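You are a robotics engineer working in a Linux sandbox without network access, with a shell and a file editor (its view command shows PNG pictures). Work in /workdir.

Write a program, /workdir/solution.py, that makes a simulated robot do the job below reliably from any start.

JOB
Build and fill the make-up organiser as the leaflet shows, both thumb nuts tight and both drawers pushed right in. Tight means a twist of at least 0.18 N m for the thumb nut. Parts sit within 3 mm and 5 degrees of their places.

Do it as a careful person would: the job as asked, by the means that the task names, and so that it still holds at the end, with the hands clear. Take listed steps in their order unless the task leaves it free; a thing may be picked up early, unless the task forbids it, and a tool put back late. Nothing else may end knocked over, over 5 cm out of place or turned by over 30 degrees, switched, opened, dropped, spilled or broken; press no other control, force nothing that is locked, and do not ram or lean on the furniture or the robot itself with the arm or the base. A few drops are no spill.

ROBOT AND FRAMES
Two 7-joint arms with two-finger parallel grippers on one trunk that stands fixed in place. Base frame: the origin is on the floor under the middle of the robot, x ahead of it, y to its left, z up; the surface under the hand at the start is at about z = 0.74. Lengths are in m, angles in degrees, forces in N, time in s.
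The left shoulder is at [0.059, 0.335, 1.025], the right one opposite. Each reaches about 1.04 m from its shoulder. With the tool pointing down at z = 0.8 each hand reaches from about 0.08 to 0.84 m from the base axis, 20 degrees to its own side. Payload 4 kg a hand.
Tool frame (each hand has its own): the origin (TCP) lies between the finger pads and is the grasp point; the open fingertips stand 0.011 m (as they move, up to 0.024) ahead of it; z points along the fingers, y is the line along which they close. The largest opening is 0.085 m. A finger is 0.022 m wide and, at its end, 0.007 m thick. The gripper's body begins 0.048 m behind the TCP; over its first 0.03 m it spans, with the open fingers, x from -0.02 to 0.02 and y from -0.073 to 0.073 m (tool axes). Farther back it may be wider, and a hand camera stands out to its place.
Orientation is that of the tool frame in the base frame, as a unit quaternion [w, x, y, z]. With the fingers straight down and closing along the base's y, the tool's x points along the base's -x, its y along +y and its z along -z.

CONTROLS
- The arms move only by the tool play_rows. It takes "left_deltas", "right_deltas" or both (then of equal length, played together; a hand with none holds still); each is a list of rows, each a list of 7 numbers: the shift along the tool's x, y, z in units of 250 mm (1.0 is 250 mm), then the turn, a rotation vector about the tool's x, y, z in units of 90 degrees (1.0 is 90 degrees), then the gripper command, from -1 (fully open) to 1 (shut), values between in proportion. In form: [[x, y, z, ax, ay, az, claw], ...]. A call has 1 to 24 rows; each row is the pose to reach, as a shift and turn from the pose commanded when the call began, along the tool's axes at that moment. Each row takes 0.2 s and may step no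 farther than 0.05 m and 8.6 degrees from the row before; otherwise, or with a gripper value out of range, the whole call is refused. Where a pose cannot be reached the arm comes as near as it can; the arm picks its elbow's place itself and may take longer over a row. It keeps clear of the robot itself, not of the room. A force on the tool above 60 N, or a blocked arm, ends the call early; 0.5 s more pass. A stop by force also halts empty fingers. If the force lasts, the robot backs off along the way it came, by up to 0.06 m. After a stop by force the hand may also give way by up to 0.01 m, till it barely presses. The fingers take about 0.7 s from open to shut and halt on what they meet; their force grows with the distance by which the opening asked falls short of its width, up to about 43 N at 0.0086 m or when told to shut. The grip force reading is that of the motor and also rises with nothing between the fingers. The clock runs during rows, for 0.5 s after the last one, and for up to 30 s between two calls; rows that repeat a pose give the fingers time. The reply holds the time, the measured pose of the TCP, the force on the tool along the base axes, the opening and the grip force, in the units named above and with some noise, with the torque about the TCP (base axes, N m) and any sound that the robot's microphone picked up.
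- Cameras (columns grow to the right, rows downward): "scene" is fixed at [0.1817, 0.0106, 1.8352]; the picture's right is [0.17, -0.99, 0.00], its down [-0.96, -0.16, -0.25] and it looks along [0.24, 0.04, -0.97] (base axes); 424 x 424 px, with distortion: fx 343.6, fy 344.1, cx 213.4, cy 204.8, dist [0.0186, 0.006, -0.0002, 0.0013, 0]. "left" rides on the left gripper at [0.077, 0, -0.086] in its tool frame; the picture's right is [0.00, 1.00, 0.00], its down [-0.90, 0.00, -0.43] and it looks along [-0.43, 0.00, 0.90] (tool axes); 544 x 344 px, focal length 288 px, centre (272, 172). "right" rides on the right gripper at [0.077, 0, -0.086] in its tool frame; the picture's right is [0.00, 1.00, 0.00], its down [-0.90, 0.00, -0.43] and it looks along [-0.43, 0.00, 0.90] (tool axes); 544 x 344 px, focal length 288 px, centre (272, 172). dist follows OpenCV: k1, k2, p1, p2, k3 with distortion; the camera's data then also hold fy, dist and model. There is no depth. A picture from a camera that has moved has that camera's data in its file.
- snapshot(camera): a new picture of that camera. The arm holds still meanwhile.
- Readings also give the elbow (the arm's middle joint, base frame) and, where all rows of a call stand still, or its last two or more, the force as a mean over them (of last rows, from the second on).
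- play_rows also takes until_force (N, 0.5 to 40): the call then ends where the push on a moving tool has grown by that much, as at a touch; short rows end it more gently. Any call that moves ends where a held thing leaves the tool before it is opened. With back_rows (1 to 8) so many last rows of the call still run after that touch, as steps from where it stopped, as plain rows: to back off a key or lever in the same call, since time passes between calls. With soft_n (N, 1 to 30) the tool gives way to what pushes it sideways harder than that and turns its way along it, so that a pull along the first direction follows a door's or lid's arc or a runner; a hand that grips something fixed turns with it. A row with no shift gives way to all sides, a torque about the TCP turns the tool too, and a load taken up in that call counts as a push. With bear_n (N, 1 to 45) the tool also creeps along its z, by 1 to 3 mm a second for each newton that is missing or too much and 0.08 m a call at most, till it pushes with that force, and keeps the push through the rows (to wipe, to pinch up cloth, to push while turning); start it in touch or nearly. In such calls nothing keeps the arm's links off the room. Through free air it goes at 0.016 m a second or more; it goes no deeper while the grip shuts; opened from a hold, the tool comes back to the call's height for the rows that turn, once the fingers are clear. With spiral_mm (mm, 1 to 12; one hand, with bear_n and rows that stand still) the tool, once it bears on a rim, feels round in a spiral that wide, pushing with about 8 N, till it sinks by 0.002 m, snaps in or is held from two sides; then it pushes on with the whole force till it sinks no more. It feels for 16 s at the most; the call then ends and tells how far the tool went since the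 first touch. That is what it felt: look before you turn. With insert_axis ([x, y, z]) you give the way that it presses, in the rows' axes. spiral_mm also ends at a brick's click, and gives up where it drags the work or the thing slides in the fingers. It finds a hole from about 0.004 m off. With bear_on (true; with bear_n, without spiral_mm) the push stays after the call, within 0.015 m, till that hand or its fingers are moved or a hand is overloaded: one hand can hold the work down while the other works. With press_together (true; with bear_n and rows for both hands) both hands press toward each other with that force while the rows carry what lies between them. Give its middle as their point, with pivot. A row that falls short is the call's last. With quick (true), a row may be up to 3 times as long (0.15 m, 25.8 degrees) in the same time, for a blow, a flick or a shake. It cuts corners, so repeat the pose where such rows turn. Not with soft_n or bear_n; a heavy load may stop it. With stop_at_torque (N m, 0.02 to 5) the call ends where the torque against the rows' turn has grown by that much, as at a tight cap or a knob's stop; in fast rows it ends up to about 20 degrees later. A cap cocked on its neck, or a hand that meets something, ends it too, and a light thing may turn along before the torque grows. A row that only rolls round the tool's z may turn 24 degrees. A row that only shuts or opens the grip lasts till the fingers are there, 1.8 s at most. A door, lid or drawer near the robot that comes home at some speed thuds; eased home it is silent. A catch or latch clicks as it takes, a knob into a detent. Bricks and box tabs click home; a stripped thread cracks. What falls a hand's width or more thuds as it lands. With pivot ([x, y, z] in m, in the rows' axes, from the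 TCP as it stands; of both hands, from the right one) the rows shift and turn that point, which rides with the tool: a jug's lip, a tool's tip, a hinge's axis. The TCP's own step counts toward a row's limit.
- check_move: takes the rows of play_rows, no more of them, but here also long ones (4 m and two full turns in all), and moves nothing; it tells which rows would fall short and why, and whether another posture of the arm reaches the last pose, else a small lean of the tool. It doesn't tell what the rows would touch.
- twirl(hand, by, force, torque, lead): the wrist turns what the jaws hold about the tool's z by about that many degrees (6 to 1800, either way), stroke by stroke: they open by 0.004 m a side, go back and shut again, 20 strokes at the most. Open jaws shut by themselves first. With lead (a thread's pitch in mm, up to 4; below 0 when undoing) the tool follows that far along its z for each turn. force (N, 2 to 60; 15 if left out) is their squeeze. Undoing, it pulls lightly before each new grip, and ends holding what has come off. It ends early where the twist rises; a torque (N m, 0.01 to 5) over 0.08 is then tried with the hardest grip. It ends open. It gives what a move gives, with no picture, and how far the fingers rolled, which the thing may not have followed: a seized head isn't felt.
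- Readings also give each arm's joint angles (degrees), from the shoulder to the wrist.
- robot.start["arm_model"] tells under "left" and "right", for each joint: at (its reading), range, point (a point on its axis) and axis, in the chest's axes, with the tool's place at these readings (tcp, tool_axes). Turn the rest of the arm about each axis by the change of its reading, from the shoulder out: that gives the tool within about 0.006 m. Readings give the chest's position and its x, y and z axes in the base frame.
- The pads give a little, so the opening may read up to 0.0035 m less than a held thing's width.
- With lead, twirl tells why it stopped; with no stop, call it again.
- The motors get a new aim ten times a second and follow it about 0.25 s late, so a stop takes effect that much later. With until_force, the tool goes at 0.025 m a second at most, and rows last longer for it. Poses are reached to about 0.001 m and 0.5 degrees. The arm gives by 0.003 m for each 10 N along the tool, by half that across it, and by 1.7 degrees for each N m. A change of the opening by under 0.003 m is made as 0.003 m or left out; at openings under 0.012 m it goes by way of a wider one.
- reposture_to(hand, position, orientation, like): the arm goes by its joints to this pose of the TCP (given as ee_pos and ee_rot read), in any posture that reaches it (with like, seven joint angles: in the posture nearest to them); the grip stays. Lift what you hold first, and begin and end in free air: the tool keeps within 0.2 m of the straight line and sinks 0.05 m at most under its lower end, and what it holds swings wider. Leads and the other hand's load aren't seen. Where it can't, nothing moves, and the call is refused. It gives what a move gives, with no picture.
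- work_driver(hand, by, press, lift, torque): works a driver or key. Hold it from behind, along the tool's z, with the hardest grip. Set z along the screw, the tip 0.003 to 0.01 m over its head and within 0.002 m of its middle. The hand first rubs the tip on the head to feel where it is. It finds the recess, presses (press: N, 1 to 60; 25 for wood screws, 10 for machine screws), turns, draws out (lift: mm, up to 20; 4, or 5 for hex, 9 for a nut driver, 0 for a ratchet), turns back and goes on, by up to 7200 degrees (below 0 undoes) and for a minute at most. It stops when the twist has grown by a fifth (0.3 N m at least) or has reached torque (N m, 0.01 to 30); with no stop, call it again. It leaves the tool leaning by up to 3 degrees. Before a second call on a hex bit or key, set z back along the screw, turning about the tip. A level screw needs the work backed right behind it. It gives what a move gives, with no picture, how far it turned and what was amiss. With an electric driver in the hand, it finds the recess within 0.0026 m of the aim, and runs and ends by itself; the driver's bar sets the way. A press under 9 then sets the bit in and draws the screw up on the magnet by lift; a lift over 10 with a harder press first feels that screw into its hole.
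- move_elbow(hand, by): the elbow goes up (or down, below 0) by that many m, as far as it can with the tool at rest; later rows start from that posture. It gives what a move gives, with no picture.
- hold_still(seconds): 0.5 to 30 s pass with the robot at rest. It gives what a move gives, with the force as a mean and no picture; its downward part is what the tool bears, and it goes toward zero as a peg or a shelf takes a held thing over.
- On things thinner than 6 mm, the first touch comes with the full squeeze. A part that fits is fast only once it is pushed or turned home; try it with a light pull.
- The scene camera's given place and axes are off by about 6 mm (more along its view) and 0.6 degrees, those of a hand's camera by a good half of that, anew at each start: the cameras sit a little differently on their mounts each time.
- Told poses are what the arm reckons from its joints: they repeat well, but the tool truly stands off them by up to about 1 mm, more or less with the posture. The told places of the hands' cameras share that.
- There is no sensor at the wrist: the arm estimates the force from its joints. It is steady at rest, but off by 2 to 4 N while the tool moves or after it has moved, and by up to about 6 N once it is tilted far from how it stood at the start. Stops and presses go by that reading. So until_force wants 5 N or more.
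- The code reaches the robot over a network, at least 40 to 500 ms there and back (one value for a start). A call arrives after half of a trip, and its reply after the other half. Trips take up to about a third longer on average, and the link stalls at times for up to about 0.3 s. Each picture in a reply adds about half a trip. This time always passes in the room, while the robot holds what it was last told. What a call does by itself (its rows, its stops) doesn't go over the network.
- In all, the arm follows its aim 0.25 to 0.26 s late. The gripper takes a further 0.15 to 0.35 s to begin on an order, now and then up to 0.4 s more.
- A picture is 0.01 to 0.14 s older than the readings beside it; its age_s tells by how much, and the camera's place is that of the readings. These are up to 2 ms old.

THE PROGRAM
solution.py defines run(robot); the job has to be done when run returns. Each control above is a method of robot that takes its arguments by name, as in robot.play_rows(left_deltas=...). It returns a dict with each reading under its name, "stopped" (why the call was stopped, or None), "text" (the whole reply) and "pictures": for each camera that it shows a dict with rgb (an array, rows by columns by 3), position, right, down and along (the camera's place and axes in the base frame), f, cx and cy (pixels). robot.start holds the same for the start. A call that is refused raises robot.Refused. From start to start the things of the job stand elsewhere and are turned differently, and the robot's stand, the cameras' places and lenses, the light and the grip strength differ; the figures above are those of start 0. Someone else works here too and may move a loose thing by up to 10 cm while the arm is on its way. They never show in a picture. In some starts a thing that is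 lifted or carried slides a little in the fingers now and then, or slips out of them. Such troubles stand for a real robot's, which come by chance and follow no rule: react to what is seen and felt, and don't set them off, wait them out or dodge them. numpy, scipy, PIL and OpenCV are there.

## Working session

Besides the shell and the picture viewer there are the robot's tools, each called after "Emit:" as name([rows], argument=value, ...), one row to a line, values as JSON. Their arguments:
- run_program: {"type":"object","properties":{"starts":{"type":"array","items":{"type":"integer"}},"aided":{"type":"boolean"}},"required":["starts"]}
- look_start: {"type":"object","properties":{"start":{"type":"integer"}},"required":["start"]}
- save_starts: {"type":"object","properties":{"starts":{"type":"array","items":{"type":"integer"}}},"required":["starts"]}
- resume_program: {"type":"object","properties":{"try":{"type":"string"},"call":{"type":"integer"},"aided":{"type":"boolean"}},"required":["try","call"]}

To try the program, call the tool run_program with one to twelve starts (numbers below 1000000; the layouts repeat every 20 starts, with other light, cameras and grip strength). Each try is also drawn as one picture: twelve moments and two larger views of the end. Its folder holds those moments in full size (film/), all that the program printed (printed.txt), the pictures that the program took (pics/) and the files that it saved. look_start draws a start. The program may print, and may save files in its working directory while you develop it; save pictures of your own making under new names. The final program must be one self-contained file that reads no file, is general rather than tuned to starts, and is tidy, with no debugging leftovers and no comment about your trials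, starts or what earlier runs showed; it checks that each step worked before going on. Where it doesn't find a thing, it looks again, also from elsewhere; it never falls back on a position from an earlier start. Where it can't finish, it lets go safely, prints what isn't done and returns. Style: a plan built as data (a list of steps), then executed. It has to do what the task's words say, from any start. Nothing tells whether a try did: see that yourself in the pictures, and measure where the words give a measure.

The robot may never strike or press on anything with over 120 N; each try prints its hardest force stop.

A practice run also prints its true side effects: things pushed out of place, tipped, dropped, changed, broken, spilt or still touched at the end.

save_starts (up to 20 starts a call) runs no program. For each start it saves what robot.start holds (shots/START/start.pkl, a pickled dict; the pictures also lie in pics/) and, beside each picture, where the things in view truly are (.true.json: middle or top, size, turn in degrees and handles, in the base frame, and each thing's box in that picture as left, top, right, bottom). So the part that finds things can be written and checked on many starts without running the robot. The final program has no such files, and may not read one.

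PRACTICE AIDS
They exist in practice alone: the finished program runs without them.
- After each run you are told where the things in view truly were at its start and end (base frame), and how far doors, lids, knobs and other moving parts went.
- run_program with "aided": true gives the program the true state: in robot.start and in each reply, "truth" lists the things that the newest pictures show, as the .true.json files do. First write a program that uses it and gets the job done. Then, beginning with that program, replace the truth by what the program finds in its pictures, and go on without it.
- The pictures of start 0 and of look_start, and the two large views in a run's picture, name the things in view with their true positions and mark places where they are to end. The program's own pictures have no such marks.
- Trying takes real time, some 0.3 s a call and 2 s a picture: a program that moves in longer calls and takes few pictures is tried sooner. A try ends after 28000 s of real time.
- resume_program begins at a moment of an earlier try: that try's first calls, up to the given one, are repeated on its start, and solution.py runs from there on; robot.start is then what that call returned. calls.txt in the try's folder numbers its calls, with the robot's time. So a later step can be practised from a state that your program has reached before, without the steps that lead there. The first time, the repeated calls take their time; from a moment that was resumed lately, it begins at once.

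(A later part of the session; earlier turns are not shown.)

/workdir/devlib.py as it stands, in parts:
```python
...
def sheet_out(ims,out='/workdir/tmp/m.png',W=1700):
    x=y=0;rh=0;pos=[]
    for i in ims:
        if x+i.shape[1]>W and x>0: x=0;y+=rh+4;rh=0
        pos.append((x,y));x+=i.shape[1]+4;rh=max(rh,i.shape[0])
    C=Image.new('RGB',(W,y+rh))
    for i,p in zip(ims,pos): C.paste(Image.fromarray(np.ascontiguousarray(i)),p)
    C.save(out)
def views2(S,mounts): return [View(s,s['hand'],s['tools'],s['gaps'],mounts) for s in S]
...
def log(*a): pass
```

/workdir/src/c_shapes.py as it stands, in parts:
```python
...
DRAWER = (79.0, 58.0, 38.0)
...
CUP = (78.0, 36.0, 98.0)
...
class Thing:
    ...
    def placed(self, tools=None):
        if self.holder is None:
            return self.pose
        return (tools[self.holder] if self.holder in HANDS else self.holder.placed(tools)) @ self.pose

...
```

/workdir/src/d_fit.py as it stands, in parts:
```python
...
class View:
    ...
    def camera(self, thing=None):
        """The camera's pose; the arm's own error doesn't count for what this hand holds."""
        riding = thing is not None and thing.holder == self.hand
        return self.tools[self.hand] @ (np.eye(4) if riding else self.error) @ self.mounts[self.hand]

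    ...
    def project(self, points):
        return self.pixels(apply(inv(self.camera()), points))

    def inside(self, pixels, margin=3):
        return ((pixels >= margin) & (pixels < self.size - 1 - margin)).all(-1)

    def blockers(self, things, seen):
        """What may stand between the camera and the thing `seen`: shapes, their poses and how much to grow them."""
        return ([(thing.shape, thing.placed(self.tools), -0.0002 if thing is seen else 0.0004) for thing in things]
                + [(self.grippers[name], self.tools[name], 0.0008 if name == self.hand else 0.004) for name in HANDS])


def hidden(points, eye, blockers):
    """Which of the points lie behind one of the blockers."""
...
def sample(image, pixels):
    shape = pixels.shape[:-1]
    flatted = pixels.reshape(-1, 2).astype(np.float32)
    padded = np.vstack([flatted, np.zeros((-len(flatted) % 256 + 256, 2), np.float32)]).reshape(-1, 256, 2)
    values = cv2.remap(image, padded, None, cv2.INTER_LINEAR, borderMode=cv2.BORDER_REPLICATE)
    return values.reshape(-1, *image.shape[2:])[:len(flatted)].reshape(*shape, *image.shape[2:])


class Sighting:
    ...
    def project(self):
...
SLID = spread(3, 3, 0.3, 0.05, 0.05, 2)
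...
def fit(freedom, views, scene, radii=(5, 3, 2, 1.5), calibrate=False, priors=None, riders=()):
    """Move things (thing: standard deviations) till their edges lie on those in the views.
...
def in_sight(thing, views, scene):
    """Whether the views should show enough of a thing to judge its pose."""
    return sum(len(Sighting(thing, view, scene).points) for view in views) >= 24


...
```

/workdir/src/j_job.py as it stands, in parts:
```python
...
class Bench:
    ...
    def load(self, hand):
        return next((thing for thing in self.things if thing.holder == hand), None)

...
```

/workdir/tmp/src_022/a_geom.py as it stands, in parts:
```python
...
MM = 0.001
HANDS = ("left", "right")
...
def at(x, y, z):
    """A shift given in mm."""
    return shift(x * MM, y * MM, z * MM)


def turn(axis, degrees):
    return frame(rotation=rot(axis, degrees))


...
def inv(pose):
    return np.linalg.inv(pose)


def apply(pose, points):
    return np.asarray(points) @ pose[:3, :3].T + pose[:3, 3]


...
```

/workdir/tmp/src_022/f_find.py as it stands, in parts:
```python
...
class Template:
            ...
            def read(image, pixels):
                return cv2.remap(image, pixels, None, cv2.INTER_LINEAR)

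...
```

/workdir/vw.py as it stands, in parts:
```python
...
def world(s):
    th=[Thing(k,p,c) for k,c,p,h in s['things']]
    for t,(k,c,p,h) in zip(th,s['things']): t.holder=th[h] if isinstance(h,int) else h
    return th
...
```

View /workdir/tmp/m.png

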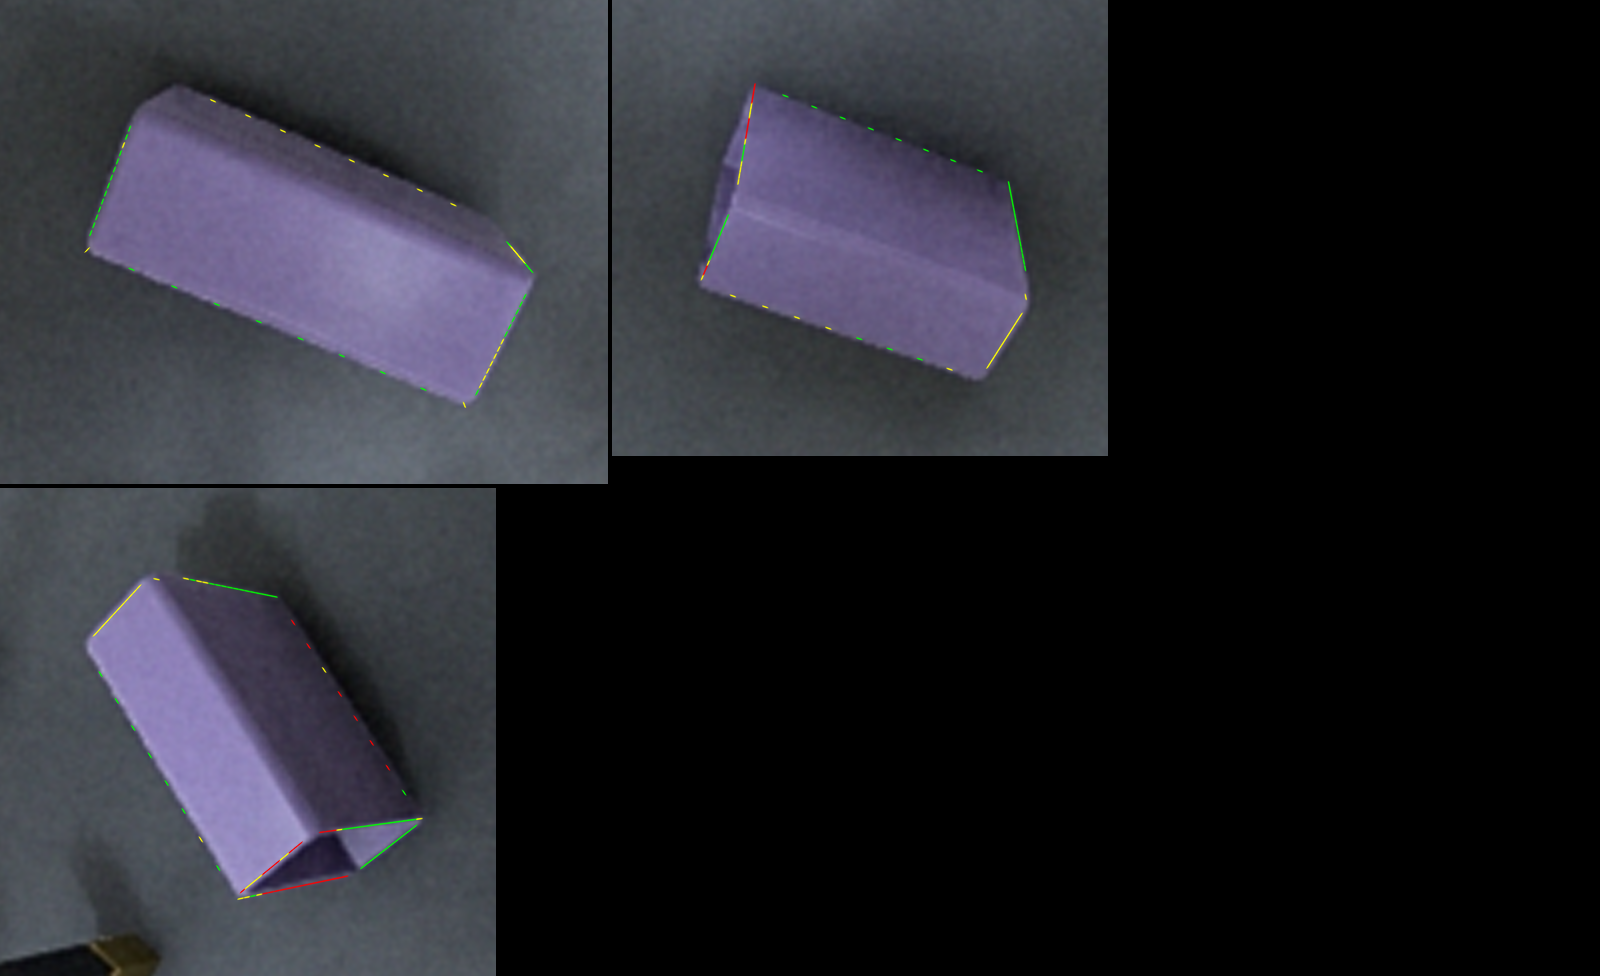

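```bash
cd /workdir && cat t30.py | head -30; cat x7.py mkdrop.py; cat exp_lib.py exp_main.py
```

```text
import sys; sys.argv=['x']
exec(open('dry.py').read().split("if __name__")[0])
def build(n,upto):
    job=from_layout(n)
    for step in PLAN:
        if step.name==upto: return job,step
        t=next(t for t in job.things if t.kind==step.kind and t.holder is not job.base and step.colour in (None,t.colour))
        t.holder,t.pose=job.base,at(*step.seat); job.seated[step.name]=Fitting(job,'left',step,t,np.eye(4))
if __name__=='__main__':
    job,step=build(14,'cup 2'); P=job.planner; g=grips_of('cup'); cup=[t for t in job.things if t.kind=='cup' and t.holder is None][0]; b=job.berth(step)
    print(md(cup.pose))
    for h in HANDS:
        take=P.rate(h,cup,g,Berth(cup.pose,LIFT)); put=P.rate_seatings(h,cup,g,b).min(0); print(h,np.isfinite(take).sum(),np.isfinite(put).sum(),np.isfinite(take+put).sum())
        for i in np.flatnonzero(np.isfinite(take))[:30]:
            st=moved(cup.pose,LIFT[-1]); print(md(g[i].pose),round(take[i],1),round(put[i],1),P.seating(h,cup,g[i],st,b) is not None,type(P.detour(h,cup,g[i],st,P.offers(cup,b))).__name__)
    for t in job.things:
        if t is not cup and separation(cup.shape,cup.pose[None],t.shape,t.placed())[0]<.04: print(t.kind,separation(cup.shape,cup.pose[None],t.shape,t.placed()))
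# practice harness: opens the jaws during a carry on chosen starts
_play = Arm.play
def play(self, poses, free=True, **options):
    job = DEV['job']; thing = job.load(self.hand); rnd = DEV.get('rnd')
    if rnd and thing and free and not options and len(poses) > 1 and self.claw == 1 and thing not in DEV['dropped'] and len(DEV['dropped']) < 7:
        lifting = len(poses) < 4 and abs((poses[-1] - self.aimed())[2, 3] - 0.03) < 0.002
        if rnd.random() < (0.06 if lifting else CHANCE.get(thing.kind, 0.4) if len(poses) > 5 else 0):
            DEV['dropped'].append(thing); k = int(rnd.integers(max(len(poses) - 1, 1)))
            if k: _play(self, poses[:k], False)
            self.claw = max(-1.0, 1 - 2 * (self.gap() + 0.014) / OPENING)
            _play(self, np.concatenate([poses[k:k + 4], poses[k:k + 4][-1:]]), False)
            log('!! DROP', thing.kind, md(self.pose() @ thing.pose)); self.jaws(0)
            raise Trouble('dropped on purpose')
    return _play(self, poses, free, **options)
Arm.play = play
def prepare(job):
    key = tuple(job.rig.readings['left_joint angles'])
    if any(np.abs(np.subtract(key, k)).max() < 0.5 for k in DROPPERS): DEV['rnd'] = np.random.default_rng(int(abs(key[0] * 10)) + SEED); DEV['dropped'] = []
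import sys,pickle,os
seed=int(sys.argv[1]); K=[list(pickle.load(open(f'shots/{n}/start.pkl','rb'))['left_joint angles']) for n in sys.argv[2:]]
open('tmp/xd.py','w').write(f'SEED={seed}\nDROPPERS={K}\nCHANCE={os.environ.get("CH",dict(wall=.25))}\n'+open('x7.py').read()); os.system('python mk.py tmp/xd.py')


import pickle, time, zlib, base64, traceback
np.set_printoptions(suppress=True, linewidth=200, precision=2)
DEV = dict(calls=0, shots=[], job=None, log=[], t0=time.time(), states={})
def log(*a):
    line = ' '.join(str(x) for x in a); DEV['log'].append(line)
    with open('log.txt', 'a') as f: f.write('%d| %s\n' % (DEV['calls'], line))
def md(T):
    v = to_vector(T); return np.round(np.r_[v[:3] * 1000, np.degrees(v[3:])], 2)
def called(rig, control, arguments):
    DEV['calls'] += 1; r = rig.readings
    notes = [l for l in r['text'].split('\n') if l.strip() and not l.startswith(('left_', 'right_', 'chest', 'clock', 'left joints', 'right joints'))]
    h = arguments.get('hand') or ('left' if 'left_deltas' in arguments else 'right' if 'right_deltas' in arguments else None)
    with open('calls.log', 'a') as f:
        f.write('%d %.1f %s %s %s' % (DEV['calls'], r['clock'], control, h, {k: (len(v) if 'deltas' in k else v) for k, v in arguments.items() if k not in ('hand', 'position', 'orientation', 'like')}))
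        if h: f.write(' p%s F%s M%s g%s/%s q%s' % (np.round(np.array(r[h + '_ee_pos']) * 1000, 1).tolist(), r[h + '_ft_force'], r[h + '_wrist_torque'], r[h + '_finger_gap'], r[h + '_finger_force'], [round(q) for q in r[h + '_joint angles']]))
        f.write(' %s %s\n' % (r['stopped'] or '', notes or ''))
    if notes and not all('touch' in n or 'commanded pose lies' in n for n in notes): log('   note', control, h, r['stopped'], notes)
def frozen(things):
    return [(t.kind, t.colour, t.pose.copy(), things.index(t.holder) if isinstance(t.holder, Thing) else t.holder) for t in things]
def pictured(views):
    for v in views:
        DEV['calls'] += 1
        DEV['shots'].append(dict(rgb=v.rgb.astype(np.uint8), f=v.focal, cx=v.centre[0] + .5, cy=v.centre[1] + .5, hand=v.hand, tools=v.tools, gaps=v.gaps, call=DEV['calls'], mounts=dict(v.mounts), things=frozen(DEV['job'].things) if DEV['job'] else [], tag=''))
def checkpoint(job, tag):
    DEV['states'][DEV['calls']] = dict(tag=tag, things=frozen(job.things), mounts=dict(job.rig.mounts), arms={h: (a.offset, a.aim, a.claw) for h, a in job.rig.arms.items()}, model=DEV['model'], extra=job.memory())
    log('== checkpoint', tag, 'clock', job.rig.readings['clock'], 'real %.0f' % (time.time() - DEV['t0']))
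def save():
    pickle.dump(DEV['shots'], open('shots.pkl', 'wb')); pickle.dump(DEV['states'], open('states.pkl', 'wb'))
def make_job(robot):
    state = pickle.loads(zlib.decompress(base64.b64decode(STATE)))
    if state: robot.start.update(state['model'])
    DEV['model'] = {k: robot.start[k] for k in ('arm_model', 'chest position')}
    job = DEV['job'] = Job(robot)
    if state:
        DEV['calls'] = state['call']
        job.things += [Thing(k, p, c) for k, c, p, h in state['things']]
        for t, (k, c, p, h) in zip(job.things, state['things']): t.holder = job.things[h] if isinstance(h, int) else h
        job.base = job.things[0]; job.planner.level = job.base.pose[2, 3] - .016; job.rig.mounts.update(state['mounts'])
        for h, (o, aim, claw) in state['arms'].items(): a = job.arms[h]; a.offset, a.aim, a.claw = o, aim, claw
        e = state['extra']; job.planner.area = e['area']; job.seated = {k: Fitting(job, 'left', p, job.things[i], inv(at(*p.seat)) @ job.things[i].pose) for k, i in e['seated'].items() for p in PLAN if p.name == k}; job.strays = [job.things[i] for i in e.get('strays', []) if i is not None]
        if 'doubted' in e: job.holds = {h: Hold(Grip(*g), p) for h, (g, p, s) in e['holds'].items()}; job.doubted = [job.things[i] for i in e['doubted']]
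        if e.get('fitting'):
            h, n, i, sym, cams = e['fitting']; job.fitting = Fitting(job, h, next(s for s in PLAN if s.name == n), job.things[i], sym); job.fitting.cameras = cams
        job.origins = {job.things[i]: p for i, p in e.get('origins', {}).items() if i is not None}
    return job
def script(job):
    globals().get('prepare', id)(job)
    job.recover()
    if job.base is None: job.survey(STOCK)
    try:
        job.carry_out(PLAN)
        checkpoint(job, 'end')
    except Trouble as e:
        log(traceback.format_exc()); print(job.left_of(PLAN)[0].name, repr(e))
    job.stand_down()
def run(robot):
    job = make_job(robot)
    try: script(job)
    except Exception as e:
        log(traceback.format_exc()); print(repr(e))
    save()
```

```bash
cd /workdir && export OMP_NUM_THREADS=1; (timeout 570 python t39.py 10 'cup 1:123' 'drawer 1:1234' 'thumb nut 1:12' 'red lipstick:1' > tmp/d1.txt 2>&1 & timeout 570 python t39.py 10 'wall 2:01' 'divider:0' 'deck:12' 'mirror panel:01' > tmp/d2.txt 2>&1; wait); cat tmp/d1.txt tmp/d2.txt
```

```text
cup 1 1 123XX1221X 35s
cup 1 2 2221XX2XX2 33s
cup 1 3 XXXXXXXXXX 30s
drawer 1 1 XXX2X222X2 27s
drawer 1 2 2121111111 24s
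drawer 1 3 2211XX1221 84s
drawer 1 4 X12XX21X2X 24s
thumb nut 1 1 XXXXXXXXXX 97s
thumb nut 1 2 XXXXXXXXXX 85s
red lipstick 1 2224221121 38s
wall 2 0 22X2XX222X 55s
wall 2 1 22X2X2222X 34s
divider 0 2222222222 18s
deck 1 11111X2111 15s
deck 2 XXXXXXXXXX 30s
mirror panel 0 2222222222 17s
mirror panel 1 2222222222 16s
```

```bash
cd /workdir && cp -r src tmp/src_023 && cat src/b_arm.py src/e_rig.py; python vw.py 023_start28 331:nut:6:14 330:nut:6:14 326:nut:6:14 | tail -1
```

```text
# ---------------------------------------------------------------- the arms

CAMERA_MOUNT = frame((0.077, 0.0, -0.086), rot("y", -25.5) @ rot("z", 90))
OPENING = 0.085


def euler(axes, *angles):
    return Rotation.from_euler(axes, np.stack(angles, -1), degrees=True).as_matrix()


class Kinematics:
    """An arm as shoulder, elbow and wrist, with the elbow up: enough to tell what it reaches, and how.

    Its joints are pan, lift, elbow, roll, bend and spin, in degrees. Poses and joints come in stacks.
    """

    LOW = np.array([-110, -40, 9, -110, 12, -163])
    HIGH = np.array([110, 110, 138, 110, 112, 163])

    def __init__(self, start, hand):
        model = start["arm_model"][hand]
        points = np.array(model["point"])
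        self.sign = 1 if hand == "left" else -1
        self.shoulder = np.array(start["chest position"]) + [points[0, 0], points[0, 1], points[1, 2]]
        self.upper = np.linalg.norm(points[3] - points[1])
        self.fore = np.linalg.norm(points[5] - points[3])
        self.hand = np.linalg.norm(np.array(model["tcp"]) - points[5])

    def solve(self, poses):
        x, y, z = (poses[:, :3, 3] - self.hand * poses[:, :3, 2] - self.shoulder).T
        cosine = (x * x + y * y + z * z - self.upper ** 2 - self.fore ** 2) / (2 * self.upper * self.fore)
        elbow = np.arccos(np.clip(cosine, -1, 1))
        lift = np.arctan2(np.hypot(x, y), z) - np.arctan2(np.sin(elbow), self.upper / self.fore + np.cos(elbow))
        pan, lift, elbow = np.degrees([np.arctan2(y, x), lift, elbow])
        wrist = euler("ZY", pan, lift + elbow).transpose(0, 2, 1) @ poses[:, :3, :3] * (-1, -1, 1)
        roll, bend, spin = np.degrees([np.arctan2(wrist[:, 1, 2], wrist[:, 0, 2]), np.arccos(np.clip(wrist[:, 2, 2], -1, 1)),
                                       np.arctan2(wrist[:, 2, 1], -wrist[:, 2, 0])])
        return np.stack([pan, lift, elbow, roll, bend, spin], 1)

    def room(self, joints):
        """How many degrees are left to the nearest joint's stop; those of a stretching elbow count half."""
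        return np.minimum((joints - self.LOW) * (1, 1, 0.5, 1, 1, 1), self.HIGH - joints).min(1)

    def bones(self, joints):
        """The places of the elbow and the wrist."""
        pan, lift, elbow = joints.T[:3]
        middle = self.shoulder + self.upper * euler("ZY", pan, lift)[:, :, 2]
        return middle, middle + self.fore * euler("ZY", pan, lift + elbow)[:, :, 2]

    def forward(self, joints):
        pan, lift, elbow, roll, bend, spin = joints.T
        poses = np.tile(np.eye(4), (len(joints), 1, 1))
        poses[:, :3, :3] = euler("ZY", pan, lift + elbow) @ euler("ZYZ", roll, bend, spin + 180)
        poses[:, :3, 3] = self.bones(joints)[1] + self.hand * poses[:, :3, 2]
        return poses

    def as_read(self, joints):
        """One set of joints as the arm's seven readings."""
        pan, lift, elbow, roll, bend, spin = joints
        return [float(angle) for angle in (-self.sign * pan, lift, 0, elbow, self.sign * roll, bend, self.sign * spin)]


# ---------------------------------------------------------------- moving the robot

SHORT = "it fell short"
LANDING = spread(0.35, 0.35, 0.35, 0.2, 0.2, 0.2)
AIM_DRIFT = spread(0.1, 0.1, 0.1, 0.03, 0.03, 0.03)


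class Trouble(Exception):
    """A step didn't go as it should."""


class Rig:
    """The robot's newest readings, its arms and the calibration of the hand cameras."""

    def __init__(self, robot):
        self.robot = robot
        self.readings = robot.start
        self.mounts = {hand: CAMERA_MOUNT.copy() for hand in HANDS}
        self.arms = {hand: Arm(self, hand) for hand in HANDS}

    def call(self, control, **arguments):
        try:
            self.readings = getattr(self.robot, control)(**arguments)
        except self.robot.Refused as refusal:
            raise Trouble(f"{control} was refused: {refusal}")
        called(self, control, arguments)  #dbg
        return self.readings

    def tools(self):
        return {hand: arm.pose() for hand, arm in self.arms.items()}

    def gaps(self):
        return {hand: arm.gap() for hand, arm in self.arms.items()}

    def look(self, *hands):
        """Pictures of these hands' cameras, once the arms are at rest."""
        self.call("hold_still", seconds=0.5)
        pictures = {hand: self.robot.snapshot(camera=hand)["pictures"][hand] for hand in hands}
        tools = self.tools()
        for hand, picture in pictures.items():
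            axes = Rotation.from_matrix(np.array([picture["right"], picture["down"], picture["along"]]).T)
            tools[hand] = frame(picture["position"], axes.as_matrix()) @ inv(CAMERA_MOUNT)
            self.arms[hand].note_pictured(tools[hand])
        views = [View(pictures[hand], hand, tools, self.gaps(), self.mounts) for hand in hands]
        pictured(views)  #dbg
        return views


class Arm:
    """One arm. Poses are those of the TCP, in the frame in which its camera's places are told.

    Rows count from the pose last commanded, which the robot doesn't tell. `aim` is an estimate of it,
    and `doubt` its covariance; each landing in free air improves it.
    """

    def __init__(self, rig, hand):
        self.rig, self.hand = rig, hand
        self.offset = np.zeros(3)
        self.claw = -1.0
        self.aim_anew()

    def reading(self, name):
        return self.rig.readings[f"{self.hand}_{name}"]

    def told(self):
        w, x, y, z = self.reading("ee_rot")
        return frame(self.reading("ee_pos"), Rotation.from_quat([x, y, z, w]).as_matrix())

    def pose(self):
        return shift(*self.offset) @ self.told()

    def aimed(self):
        return shift(*self.offset) @ self.aim

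    def gap(self):
        return self.reading("finger_gap")

    def wound_up(self):
        """Whether the upper arm has rolled so far that the shoulder may run into its stop."""
        return abs(self.reading("joint angles")[2]) > 95

    def note_pictured(self, tool):
        self.offset = tool[:3, 3] - self.told()[:3, 3]

    def aim_anew(self):
        self.aim, self.doubt = self.told(), np.diag(spread(2, 2, 2, 0.5, 0.5, 0.5) ** 2)

    def aim_at(self, pose):
        back = inv(pose) @ self.aim
        carry = np.kron(np.eye(2), back[:3, :3])
        carry[:3, 3:] = np.cross(back[:3, 3], back[:3, :3].T).T
        self.aim, self.doubt = pose, carry @ self.doubt @ carry.T + np.diag(AIM_DRIFT ** 2)

    def note_landed(self):
        gain = self.doubt @ inv(self.doubt + np.diag(LANDING ** 2))
        self.aim = self.aim @ from_vector(gain @ to_vector(inv(self.aim) @ self.told()))
        self.doubt = self.doubt - gain @ self.doubt

    def play(self, poses, free=True, **options):
        """Play poses as rows; `free` says that the last one is in free air. Gives why it was stopped, if it was."""
        while len(poses):
            rows, poses = shift(*-self.offset) @ np.array(poses[:20]), poses[20:]
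            steps = [to_vector(inv(self.aim) @ pose) for pose in rows]
            deltas = [[float(value) for value in (*step[:3] / 0.25, *step[3:] / (np.pi / 2), self.claw)] for step in steps]
            stopped = self.rig.call("play_rows", **{self.hand + "_deltas": deltas}, **options)["stopped"]
            self.aim_at(rows[-1])
            distance, angle = apart(self.aim, self.told())
            if stopped or free and (distance > 0.004 or angle > 2):
                if not stopped: log("   short", self.hand, md(inv(self.aim) @ self.told()), self.reading("joint angles"))  #dbg
                self.aim_anew()
                return stopped or SHORT
        if free:
            self.note_landed()
        return None

    def follow(self, poses):
        """Play poses through free air. Tells whether the arm got to the last one."""
        stopped = self.play(poses)
        if stopped not in (None, SHORT):
            raise Trouble(f"the {self.hand} arm was stopped: {stopped}")
        return stopped is None

    def go(self, target, pace=0.04):
        if not any(self.follow(between(self.aimed(), target, pace)) for _ in range(3)):
            raise Trouble(f"the {self.hand} arm didn't get where it should")

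    def feel(self, target, force=5, pace=0.003):
        """Go straight to a pose, or till the push has grown by `force`. Tells whether something was met."""
        return self.play(between(self.aimed(), target, pace), free=False, until_force=force) is not None

    def bear(self, direction, force, **options):
        """Push along a direction (base axes) with this force; the tool stays where that takes it."""
        axis = [float(value) for value in direction @ self.aim[:3, :3]]
        self.play([self.aimed()] * 3, free=False, bear_n=force, insert_axis=axis, **options)
        self.aim_anew()

    def twirl(self, degrees, **options):
        """Turn what the jaws hold, stroke by stroke. Gives why it stopped, if it did."""
        stopped = self.rig.call("twirl", hand=self.hand, by=degrees, **options)["stopped"]
        self.claw = 1 - 2 * self.gap() / OPENING
        self.aim_anew()
        return stopped

    def raise_elbow(self):
        self.rig.call("move_elbow", hand=self.hand, by=0.3)
        self.aim_anew()

    def swing(self, target, joints):
        """Go to a pose by the joints, ending in the posture nearest to `joints`."""
        told = shift(*-self.offset) @ target
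        x, y, z, w = Rotation.from_matrix(told[:3, :3]).as_quat()
        stopped = self.rig.call("reposture_to", hand=self.hand, position=told[:3, 3].tolist(),
                                orientation=[float(w), float(x), float(y), float(z)], like=joints)["stopped"]
        self.aim_anew()
        if stopped:
            raise Trouble(f"the {self.hand} arm didn't get where it should: {stopped}")

    def jaws(self, gap):
        claw = float(np.clip(1 - 2 * gap / OPENING, -1, 1))
        if claw != self.claw:
            self.claw = claw
            self.play([self.aimed()], free=False)
```

View /workdir/tmp/m.png

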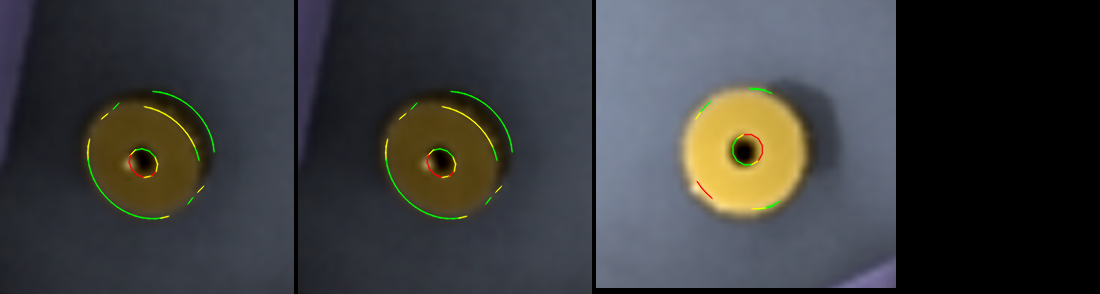

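```bash
cd /workdir && cat > t56.py <<'E'
import sys; sys.argv=['vw']+sys.argv[1:]
exec(open('/workdir/vw.py').read().split('for a in sys.argv')[0])
c=[]
for run in sys.argv[1:]:
  S=load(run)
  for s in S:
    th=world(s); v=views2([s],s['mounts'])[0]
    for t in th:
        if t.kind=='nut' and t.holder in HANDS and t.holder!=v.hand:
            P=t.placed(v.tools); e=apply(inv(P),v.camera()[:3,3]); px=v.project(apply(P,t.shape.middle))
            if v.inside(px,30): c.append((e[2]/np.linalg.norm(e)+np.linalg.norm(e),v.rgb[int(px[1])-28:int(px[1])+28,int(px[0])-28:int(px[0])+28]))
c.sort(key=lambda x:x[0])
sheet_out([cv2.resize(i.astype(np.uint8),None,fx=5,fy=5,interpolation=cv2.INTER_CUBIC)[::-1,::-1] for _,i in c[:30:3]],W=1450)
E
python t56.py 023_start22 023_start24 023_start26 023_start29 023_start35
```

```text
(no output)
```

View /workdir/tmp/m.png

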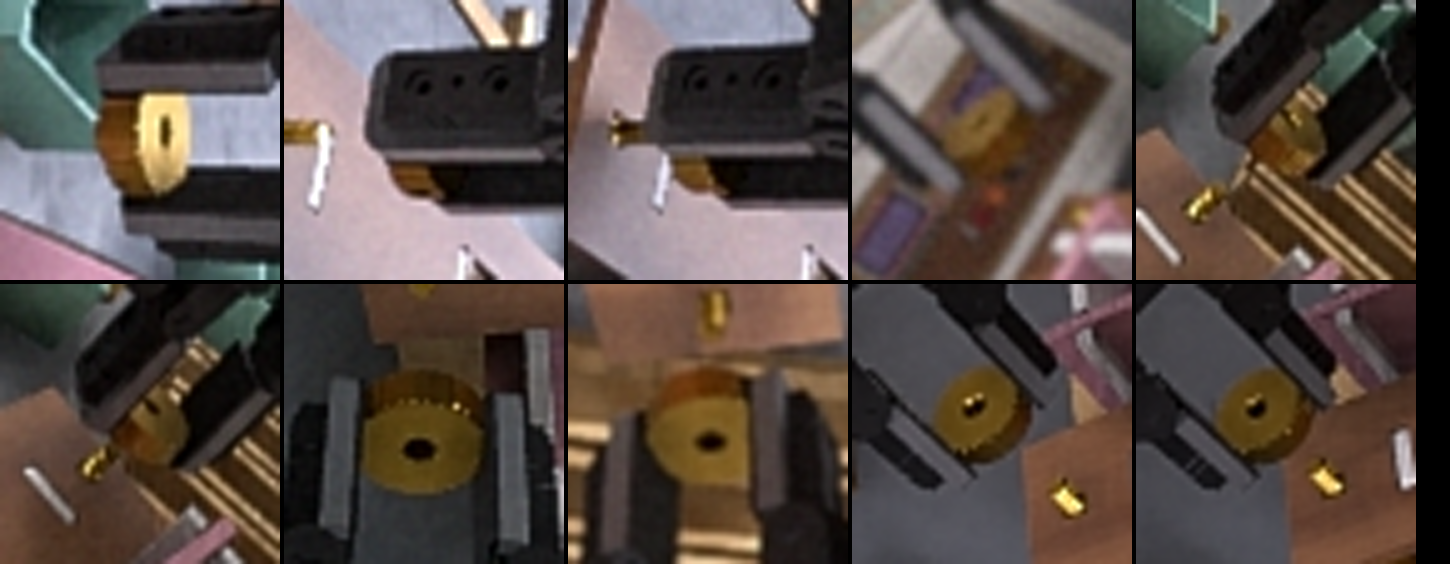

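```bash
cd /workdir && cat devlib.py | head -60; cat > t57.py <<'E'
import sys; A=sys.argv[1:]; sys.argv=['vw','023_start22']
exec(open('/workdir/vw.py').read().split('for a in sys.argv')[0])
rows=[]
def feats(v,th,t,F,w,d):
    P=t.placed(v.tools)@F; eye=v.camera()[:3,3]; e=apply(inv(P),eye); cos=e[2]/np.linalg.norm(e); dist=np.linalg.norm(e)
    if cos<.3 or dist>.5: return
    g=np.array(list(product(np.linspace(-1,1,14)*(w/2-4.5)*MM,np.linspace(-1,1,14)*(d/2-4.5)*MM,[0.0005])))
    W=apply(P,g); px=v.project(W); ok=v.inside(px)&~hidden(W,eye,v.blockers([o for o in th if o is not t],None))
    if ok.mean()<.9: return
    b=sample(v.smooth,px[ok]).sum(1)
    # ring of samples inside the rim
    ins=[]
    for inset in (1.3,5.5):
        a,c=(w/2-inset)*MM,(d/2-inset)*MM; u=np.linspace(-1,1,10)
        q=np.array([(x*(w/2-7)*MM,s*c,0) for s in(-1,1) for x in u]+[(s*a,y*(d/2-7)*MM,0) for s in(-1,1) for y in u]); ins.append(sample(v.smooth,v.project(apply(P,q))).sum(1))
    lo,hi=np.percentile(b,(5,95)); B=np.log(sample(v.smooth,px).sum(1)+30).reshape(14,14)
    X=np.c_[np.ones(196),g[:,:2]]; res=B.ravel()-X@np.linalg.lstsq(X,B.ravel(),rcond=None)[0]
    return cos,dist,(hi-lo)/hi,np.median(np.log((ins[0]+30)/(ins[1]+30))),res.std(),np.percentile(np.log((ins[0]+30)/(ins[1]+30)),75)
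for run in A:
  S=load(run)
  for s in S:
    if s['call']<80: continue
    th=world(s); v=views2([s],s['mounts'])[0]
    for t in th:
        if t.kind in('cup','drawer') and t.holder is None:
            w,d,h=CUP if t.kind=='cup' else DRAWER
            if not in_sight(t,[v],th): continue
            if fit({t:SLID},[v],th,(4,2.5,1.5))[t]<.7: continue
            for name,F,a,b in [('mouth',at(0,0,h),w,d),('flat',at(0,d/2,h/2)@turn('x',-90),w-4,h)]+[('flat',at(s*w/2,0,h/2)@turn('y',90*s),h,d-4) for s in(-1,1)]+[('flat',at(0,-d/2,h/2)@turn('x',90),w-4,h)]*(t.kind=='cup'):
                f=feats(v,th,t,F,a,b)
                if f: rows.append((t.kind,name,*f))
pickle.dump(rows,open('tmp/hollow.pkl','wb'))
for k in('cup','drawer'):
    for n in('mouth','flat'):
        R=np.array([r[2:] for r in rows if r[:2]==(k,n)]); print(k,n,len(R))
        for j,nm in enumerate(('cos','dist','range','rim','res','rim75')): print('   ',nm,np.percentile(R[:,j],(0,2,10,50,90,98,100)).round(3))
E
OMP_NUM_THREADS=1 timeout 570 python t57.py 023_start{22,24,26,29,35,31,28,59,30} 022_start{20,21,36}
```

```text
import glob,pickle,sys,time
from PIL import Image
for f in sorted(glob.glob('/workdir/src/*.py')): exec(compile(open(f).read(),f,'exec'),globals())
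np.set_printoptions(precision=3,suppress=True,linewidth=180)
def quat_R(q): return Rotation.from_quat([q[1],q[2],q[3],q[0]]).as_matrix()
def load(run): return pickle.load(open(glob.glob(f'/workdir/runs/{run}*')[0]+'/shots.pkl','rb'))
def camT(p):
    return frame(p['position'],Rotation.from_matrix(np.array([p['right'],p['down'],p['along']]).T).as_matrix())
def toolT(r,h): return frame(r[h+'_ee_pos'],quat_R(r[h+'_ee_rot']))
def told_mounts(S):
    M={}
    for h in HANDS:
        v=[to_vector(inv(CAMERA_MOUNT)@inv(toolT(s['read'],h))@camT(s)) for s in S if s['hand']==h]
        if v: M[h]=CAMERA_MOUNT@from_vector(np.mean(v,0))
    return M
def mkviews(S,M,mounts):
    V=[]
    for s in S:
        h=s['hand']
        if h+'_ee_pos' in s['read']:
            tools={k:toolT(s['read'],k) for k in HANDS}; gaps={k:s['read'][k+'_finger_gap'] for k in HANDS}
        else:
            tools={k:shift(0,0,3) for k in HANDS}; gaps={k:0.085 for k in HANDS}
        tools[h]=camT(s)@inv(M[h]); V.append(View(s,h,tools,gaps,mounts))
    return V
def mmdeg(T): v=to_vector(T); return np.r_[v[:3]*1000,np.degrees(v[3:])]
def draw(view,things,scene=(),z=3,crop=True,found=True):
    im=cv2.resize(view.rgb.astype(np.uint8),None,fx=z,fy=z,interpolation=cv2.INTER_CUBIC); allp=[]
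    for t in things:
        s=Sighting(t,view,list(scene)+[o for o in things if o not in scene])
        if not len(s.points): continue
        s.search(2); m=s.misses(); allp.append(s.pixels)
        for p,a,e,st in zip(s.pixels,s.along,m,s.strength):
            c=(0,255,0) if st>0 and abs(e)<0.5 else (255,255,0) if st>0 and abs(e)<1 else (255,0,0)
            p0=((p-a*0.7+.5)*z-.5)*16;p1=((p+a*0.7+.5)*z-.5)*16
            cv2.line(im,tuple(int(x) for x in p0),tuple(int(x) for x in p1),c,1,cv2.LINE_AA,4)
    if crop and allp:
        P=np.vstack(allp); lo=np.maximum(P.min(0)-15,0).astype(int)*z; hi=(P.max(0)+15).astype(int)*z
        im=im[lo[1]:hi[1],lo[0]:hi[0]]
    return im[::-1,::-1]
def sheet_out(ims,out='/workdir/tmp/m.png',W=1700):
    x=y=0;rh=0;pos=[]
    for i in ims:
        if x+i.shape[1]>W and x>0: x=0;y+=rh+4;rh=0
        pos.append((x,y));x+=i.shape[1]+4;rh=max(rh,i.shape[0])
    C=Image.new('RGB',(W,y+rh))
    for i,p in zip(ims,pos): C.paste(Image.fromarray(np.ascontiguousarray(i)),p)
    C.save(out)
def views2(S,mounts): return [View(s,s['hand'],s['tools'],s['gaps'],mounts) for s in S]
def per_line(thing,views,scene=(),radius=2,only=None,minn=8):
    acc={}
    for v in views:
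        s=Sighting(thing,v,list(scene))
        if not len(s.points): continue
        s.search(radius); m=s.misses(); J=s.slopes(s.relative)[:,:3]
        for g,j,e,st in zip(s.groups,J,m,s.strength):
            if st>0.5: acc.setdefault(g,[]).append(np.r_[j*MM,e])
    out={}
    for g in sorted(acc):
        a=np.array(acc[g])
cup mouth 102
    cos [0.536 0.632 0.737 0.886 0.961 0.969 0.983]
    dist [0.069 0.07  0.124 0.263 0.318 0.41  0.418]
    range [0.739 0.771 0.794 0.837 0.906 0.92  0.928]
    rim [0.208 0.327 0.375 0.7   0.965 1.126 1.211]
    res [0.19  0.24  0.269 0.341 0.412 0.461 0.49 ]
    rim75 [0.579 0.68  0.852 1.224 1.616 1.717 1.752]
cup flat 87
    cos [0.301 0.328 0.355 0.396 0.761 0.832 0.833]
    dist [0.07  0.129 0.19  0.34  0.485 0.493 0.493]
    range [0.374 0.409 0.433 0.492 0.631 0.665 0.68 ]
    rim [-0.118 -0.111 -0.091 -0.047  0.037  0.058  0.086]
    res [0.046 0.054 0.065 0.085 0.123 0.311 0.316]
    rim75 [-0.036 -0.032 -0.008  0.023  0.149  0.206  0.226]
drawer mouth 72
    cos [0.334 0.334 0.372 0.866 0.968 0.972 0.978]
    dist [0.084 0.085 0.088 0.145 0.478 0.495 0.497]
    range [0.638 0.648 0.707 0.775 0.823 0.84  0.842]
    rim [0.036 0.05  0.159 0.469 0.725 0.82  0.878]
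    res [0.175 0.202 0.245 0.309 0.384 0.4   0.41 ]
    rim75 [0.175 0.191 0.295 0.819 1.041 1.131 1.351]
drawer flat 123
    cos [0.304 0.313 0.361 0.533 0.739 0.85  0.866]
    dist [0.087 0.189 0.217 0.294 0.489 0.498 0.498]
    range [0.364 0.387 0.441 0.546 0.609 0.625 0.641]
    rim [-0.098 -0.077 -0.055  0.016  0.092  0.155  0.32 ]
    res [0.032 0.035 0.041 0.058 0.095 0.209 0.27 ]
    rim75 [0.048 0.056 0.068 0.148 0.237 0.382 0.398]
```

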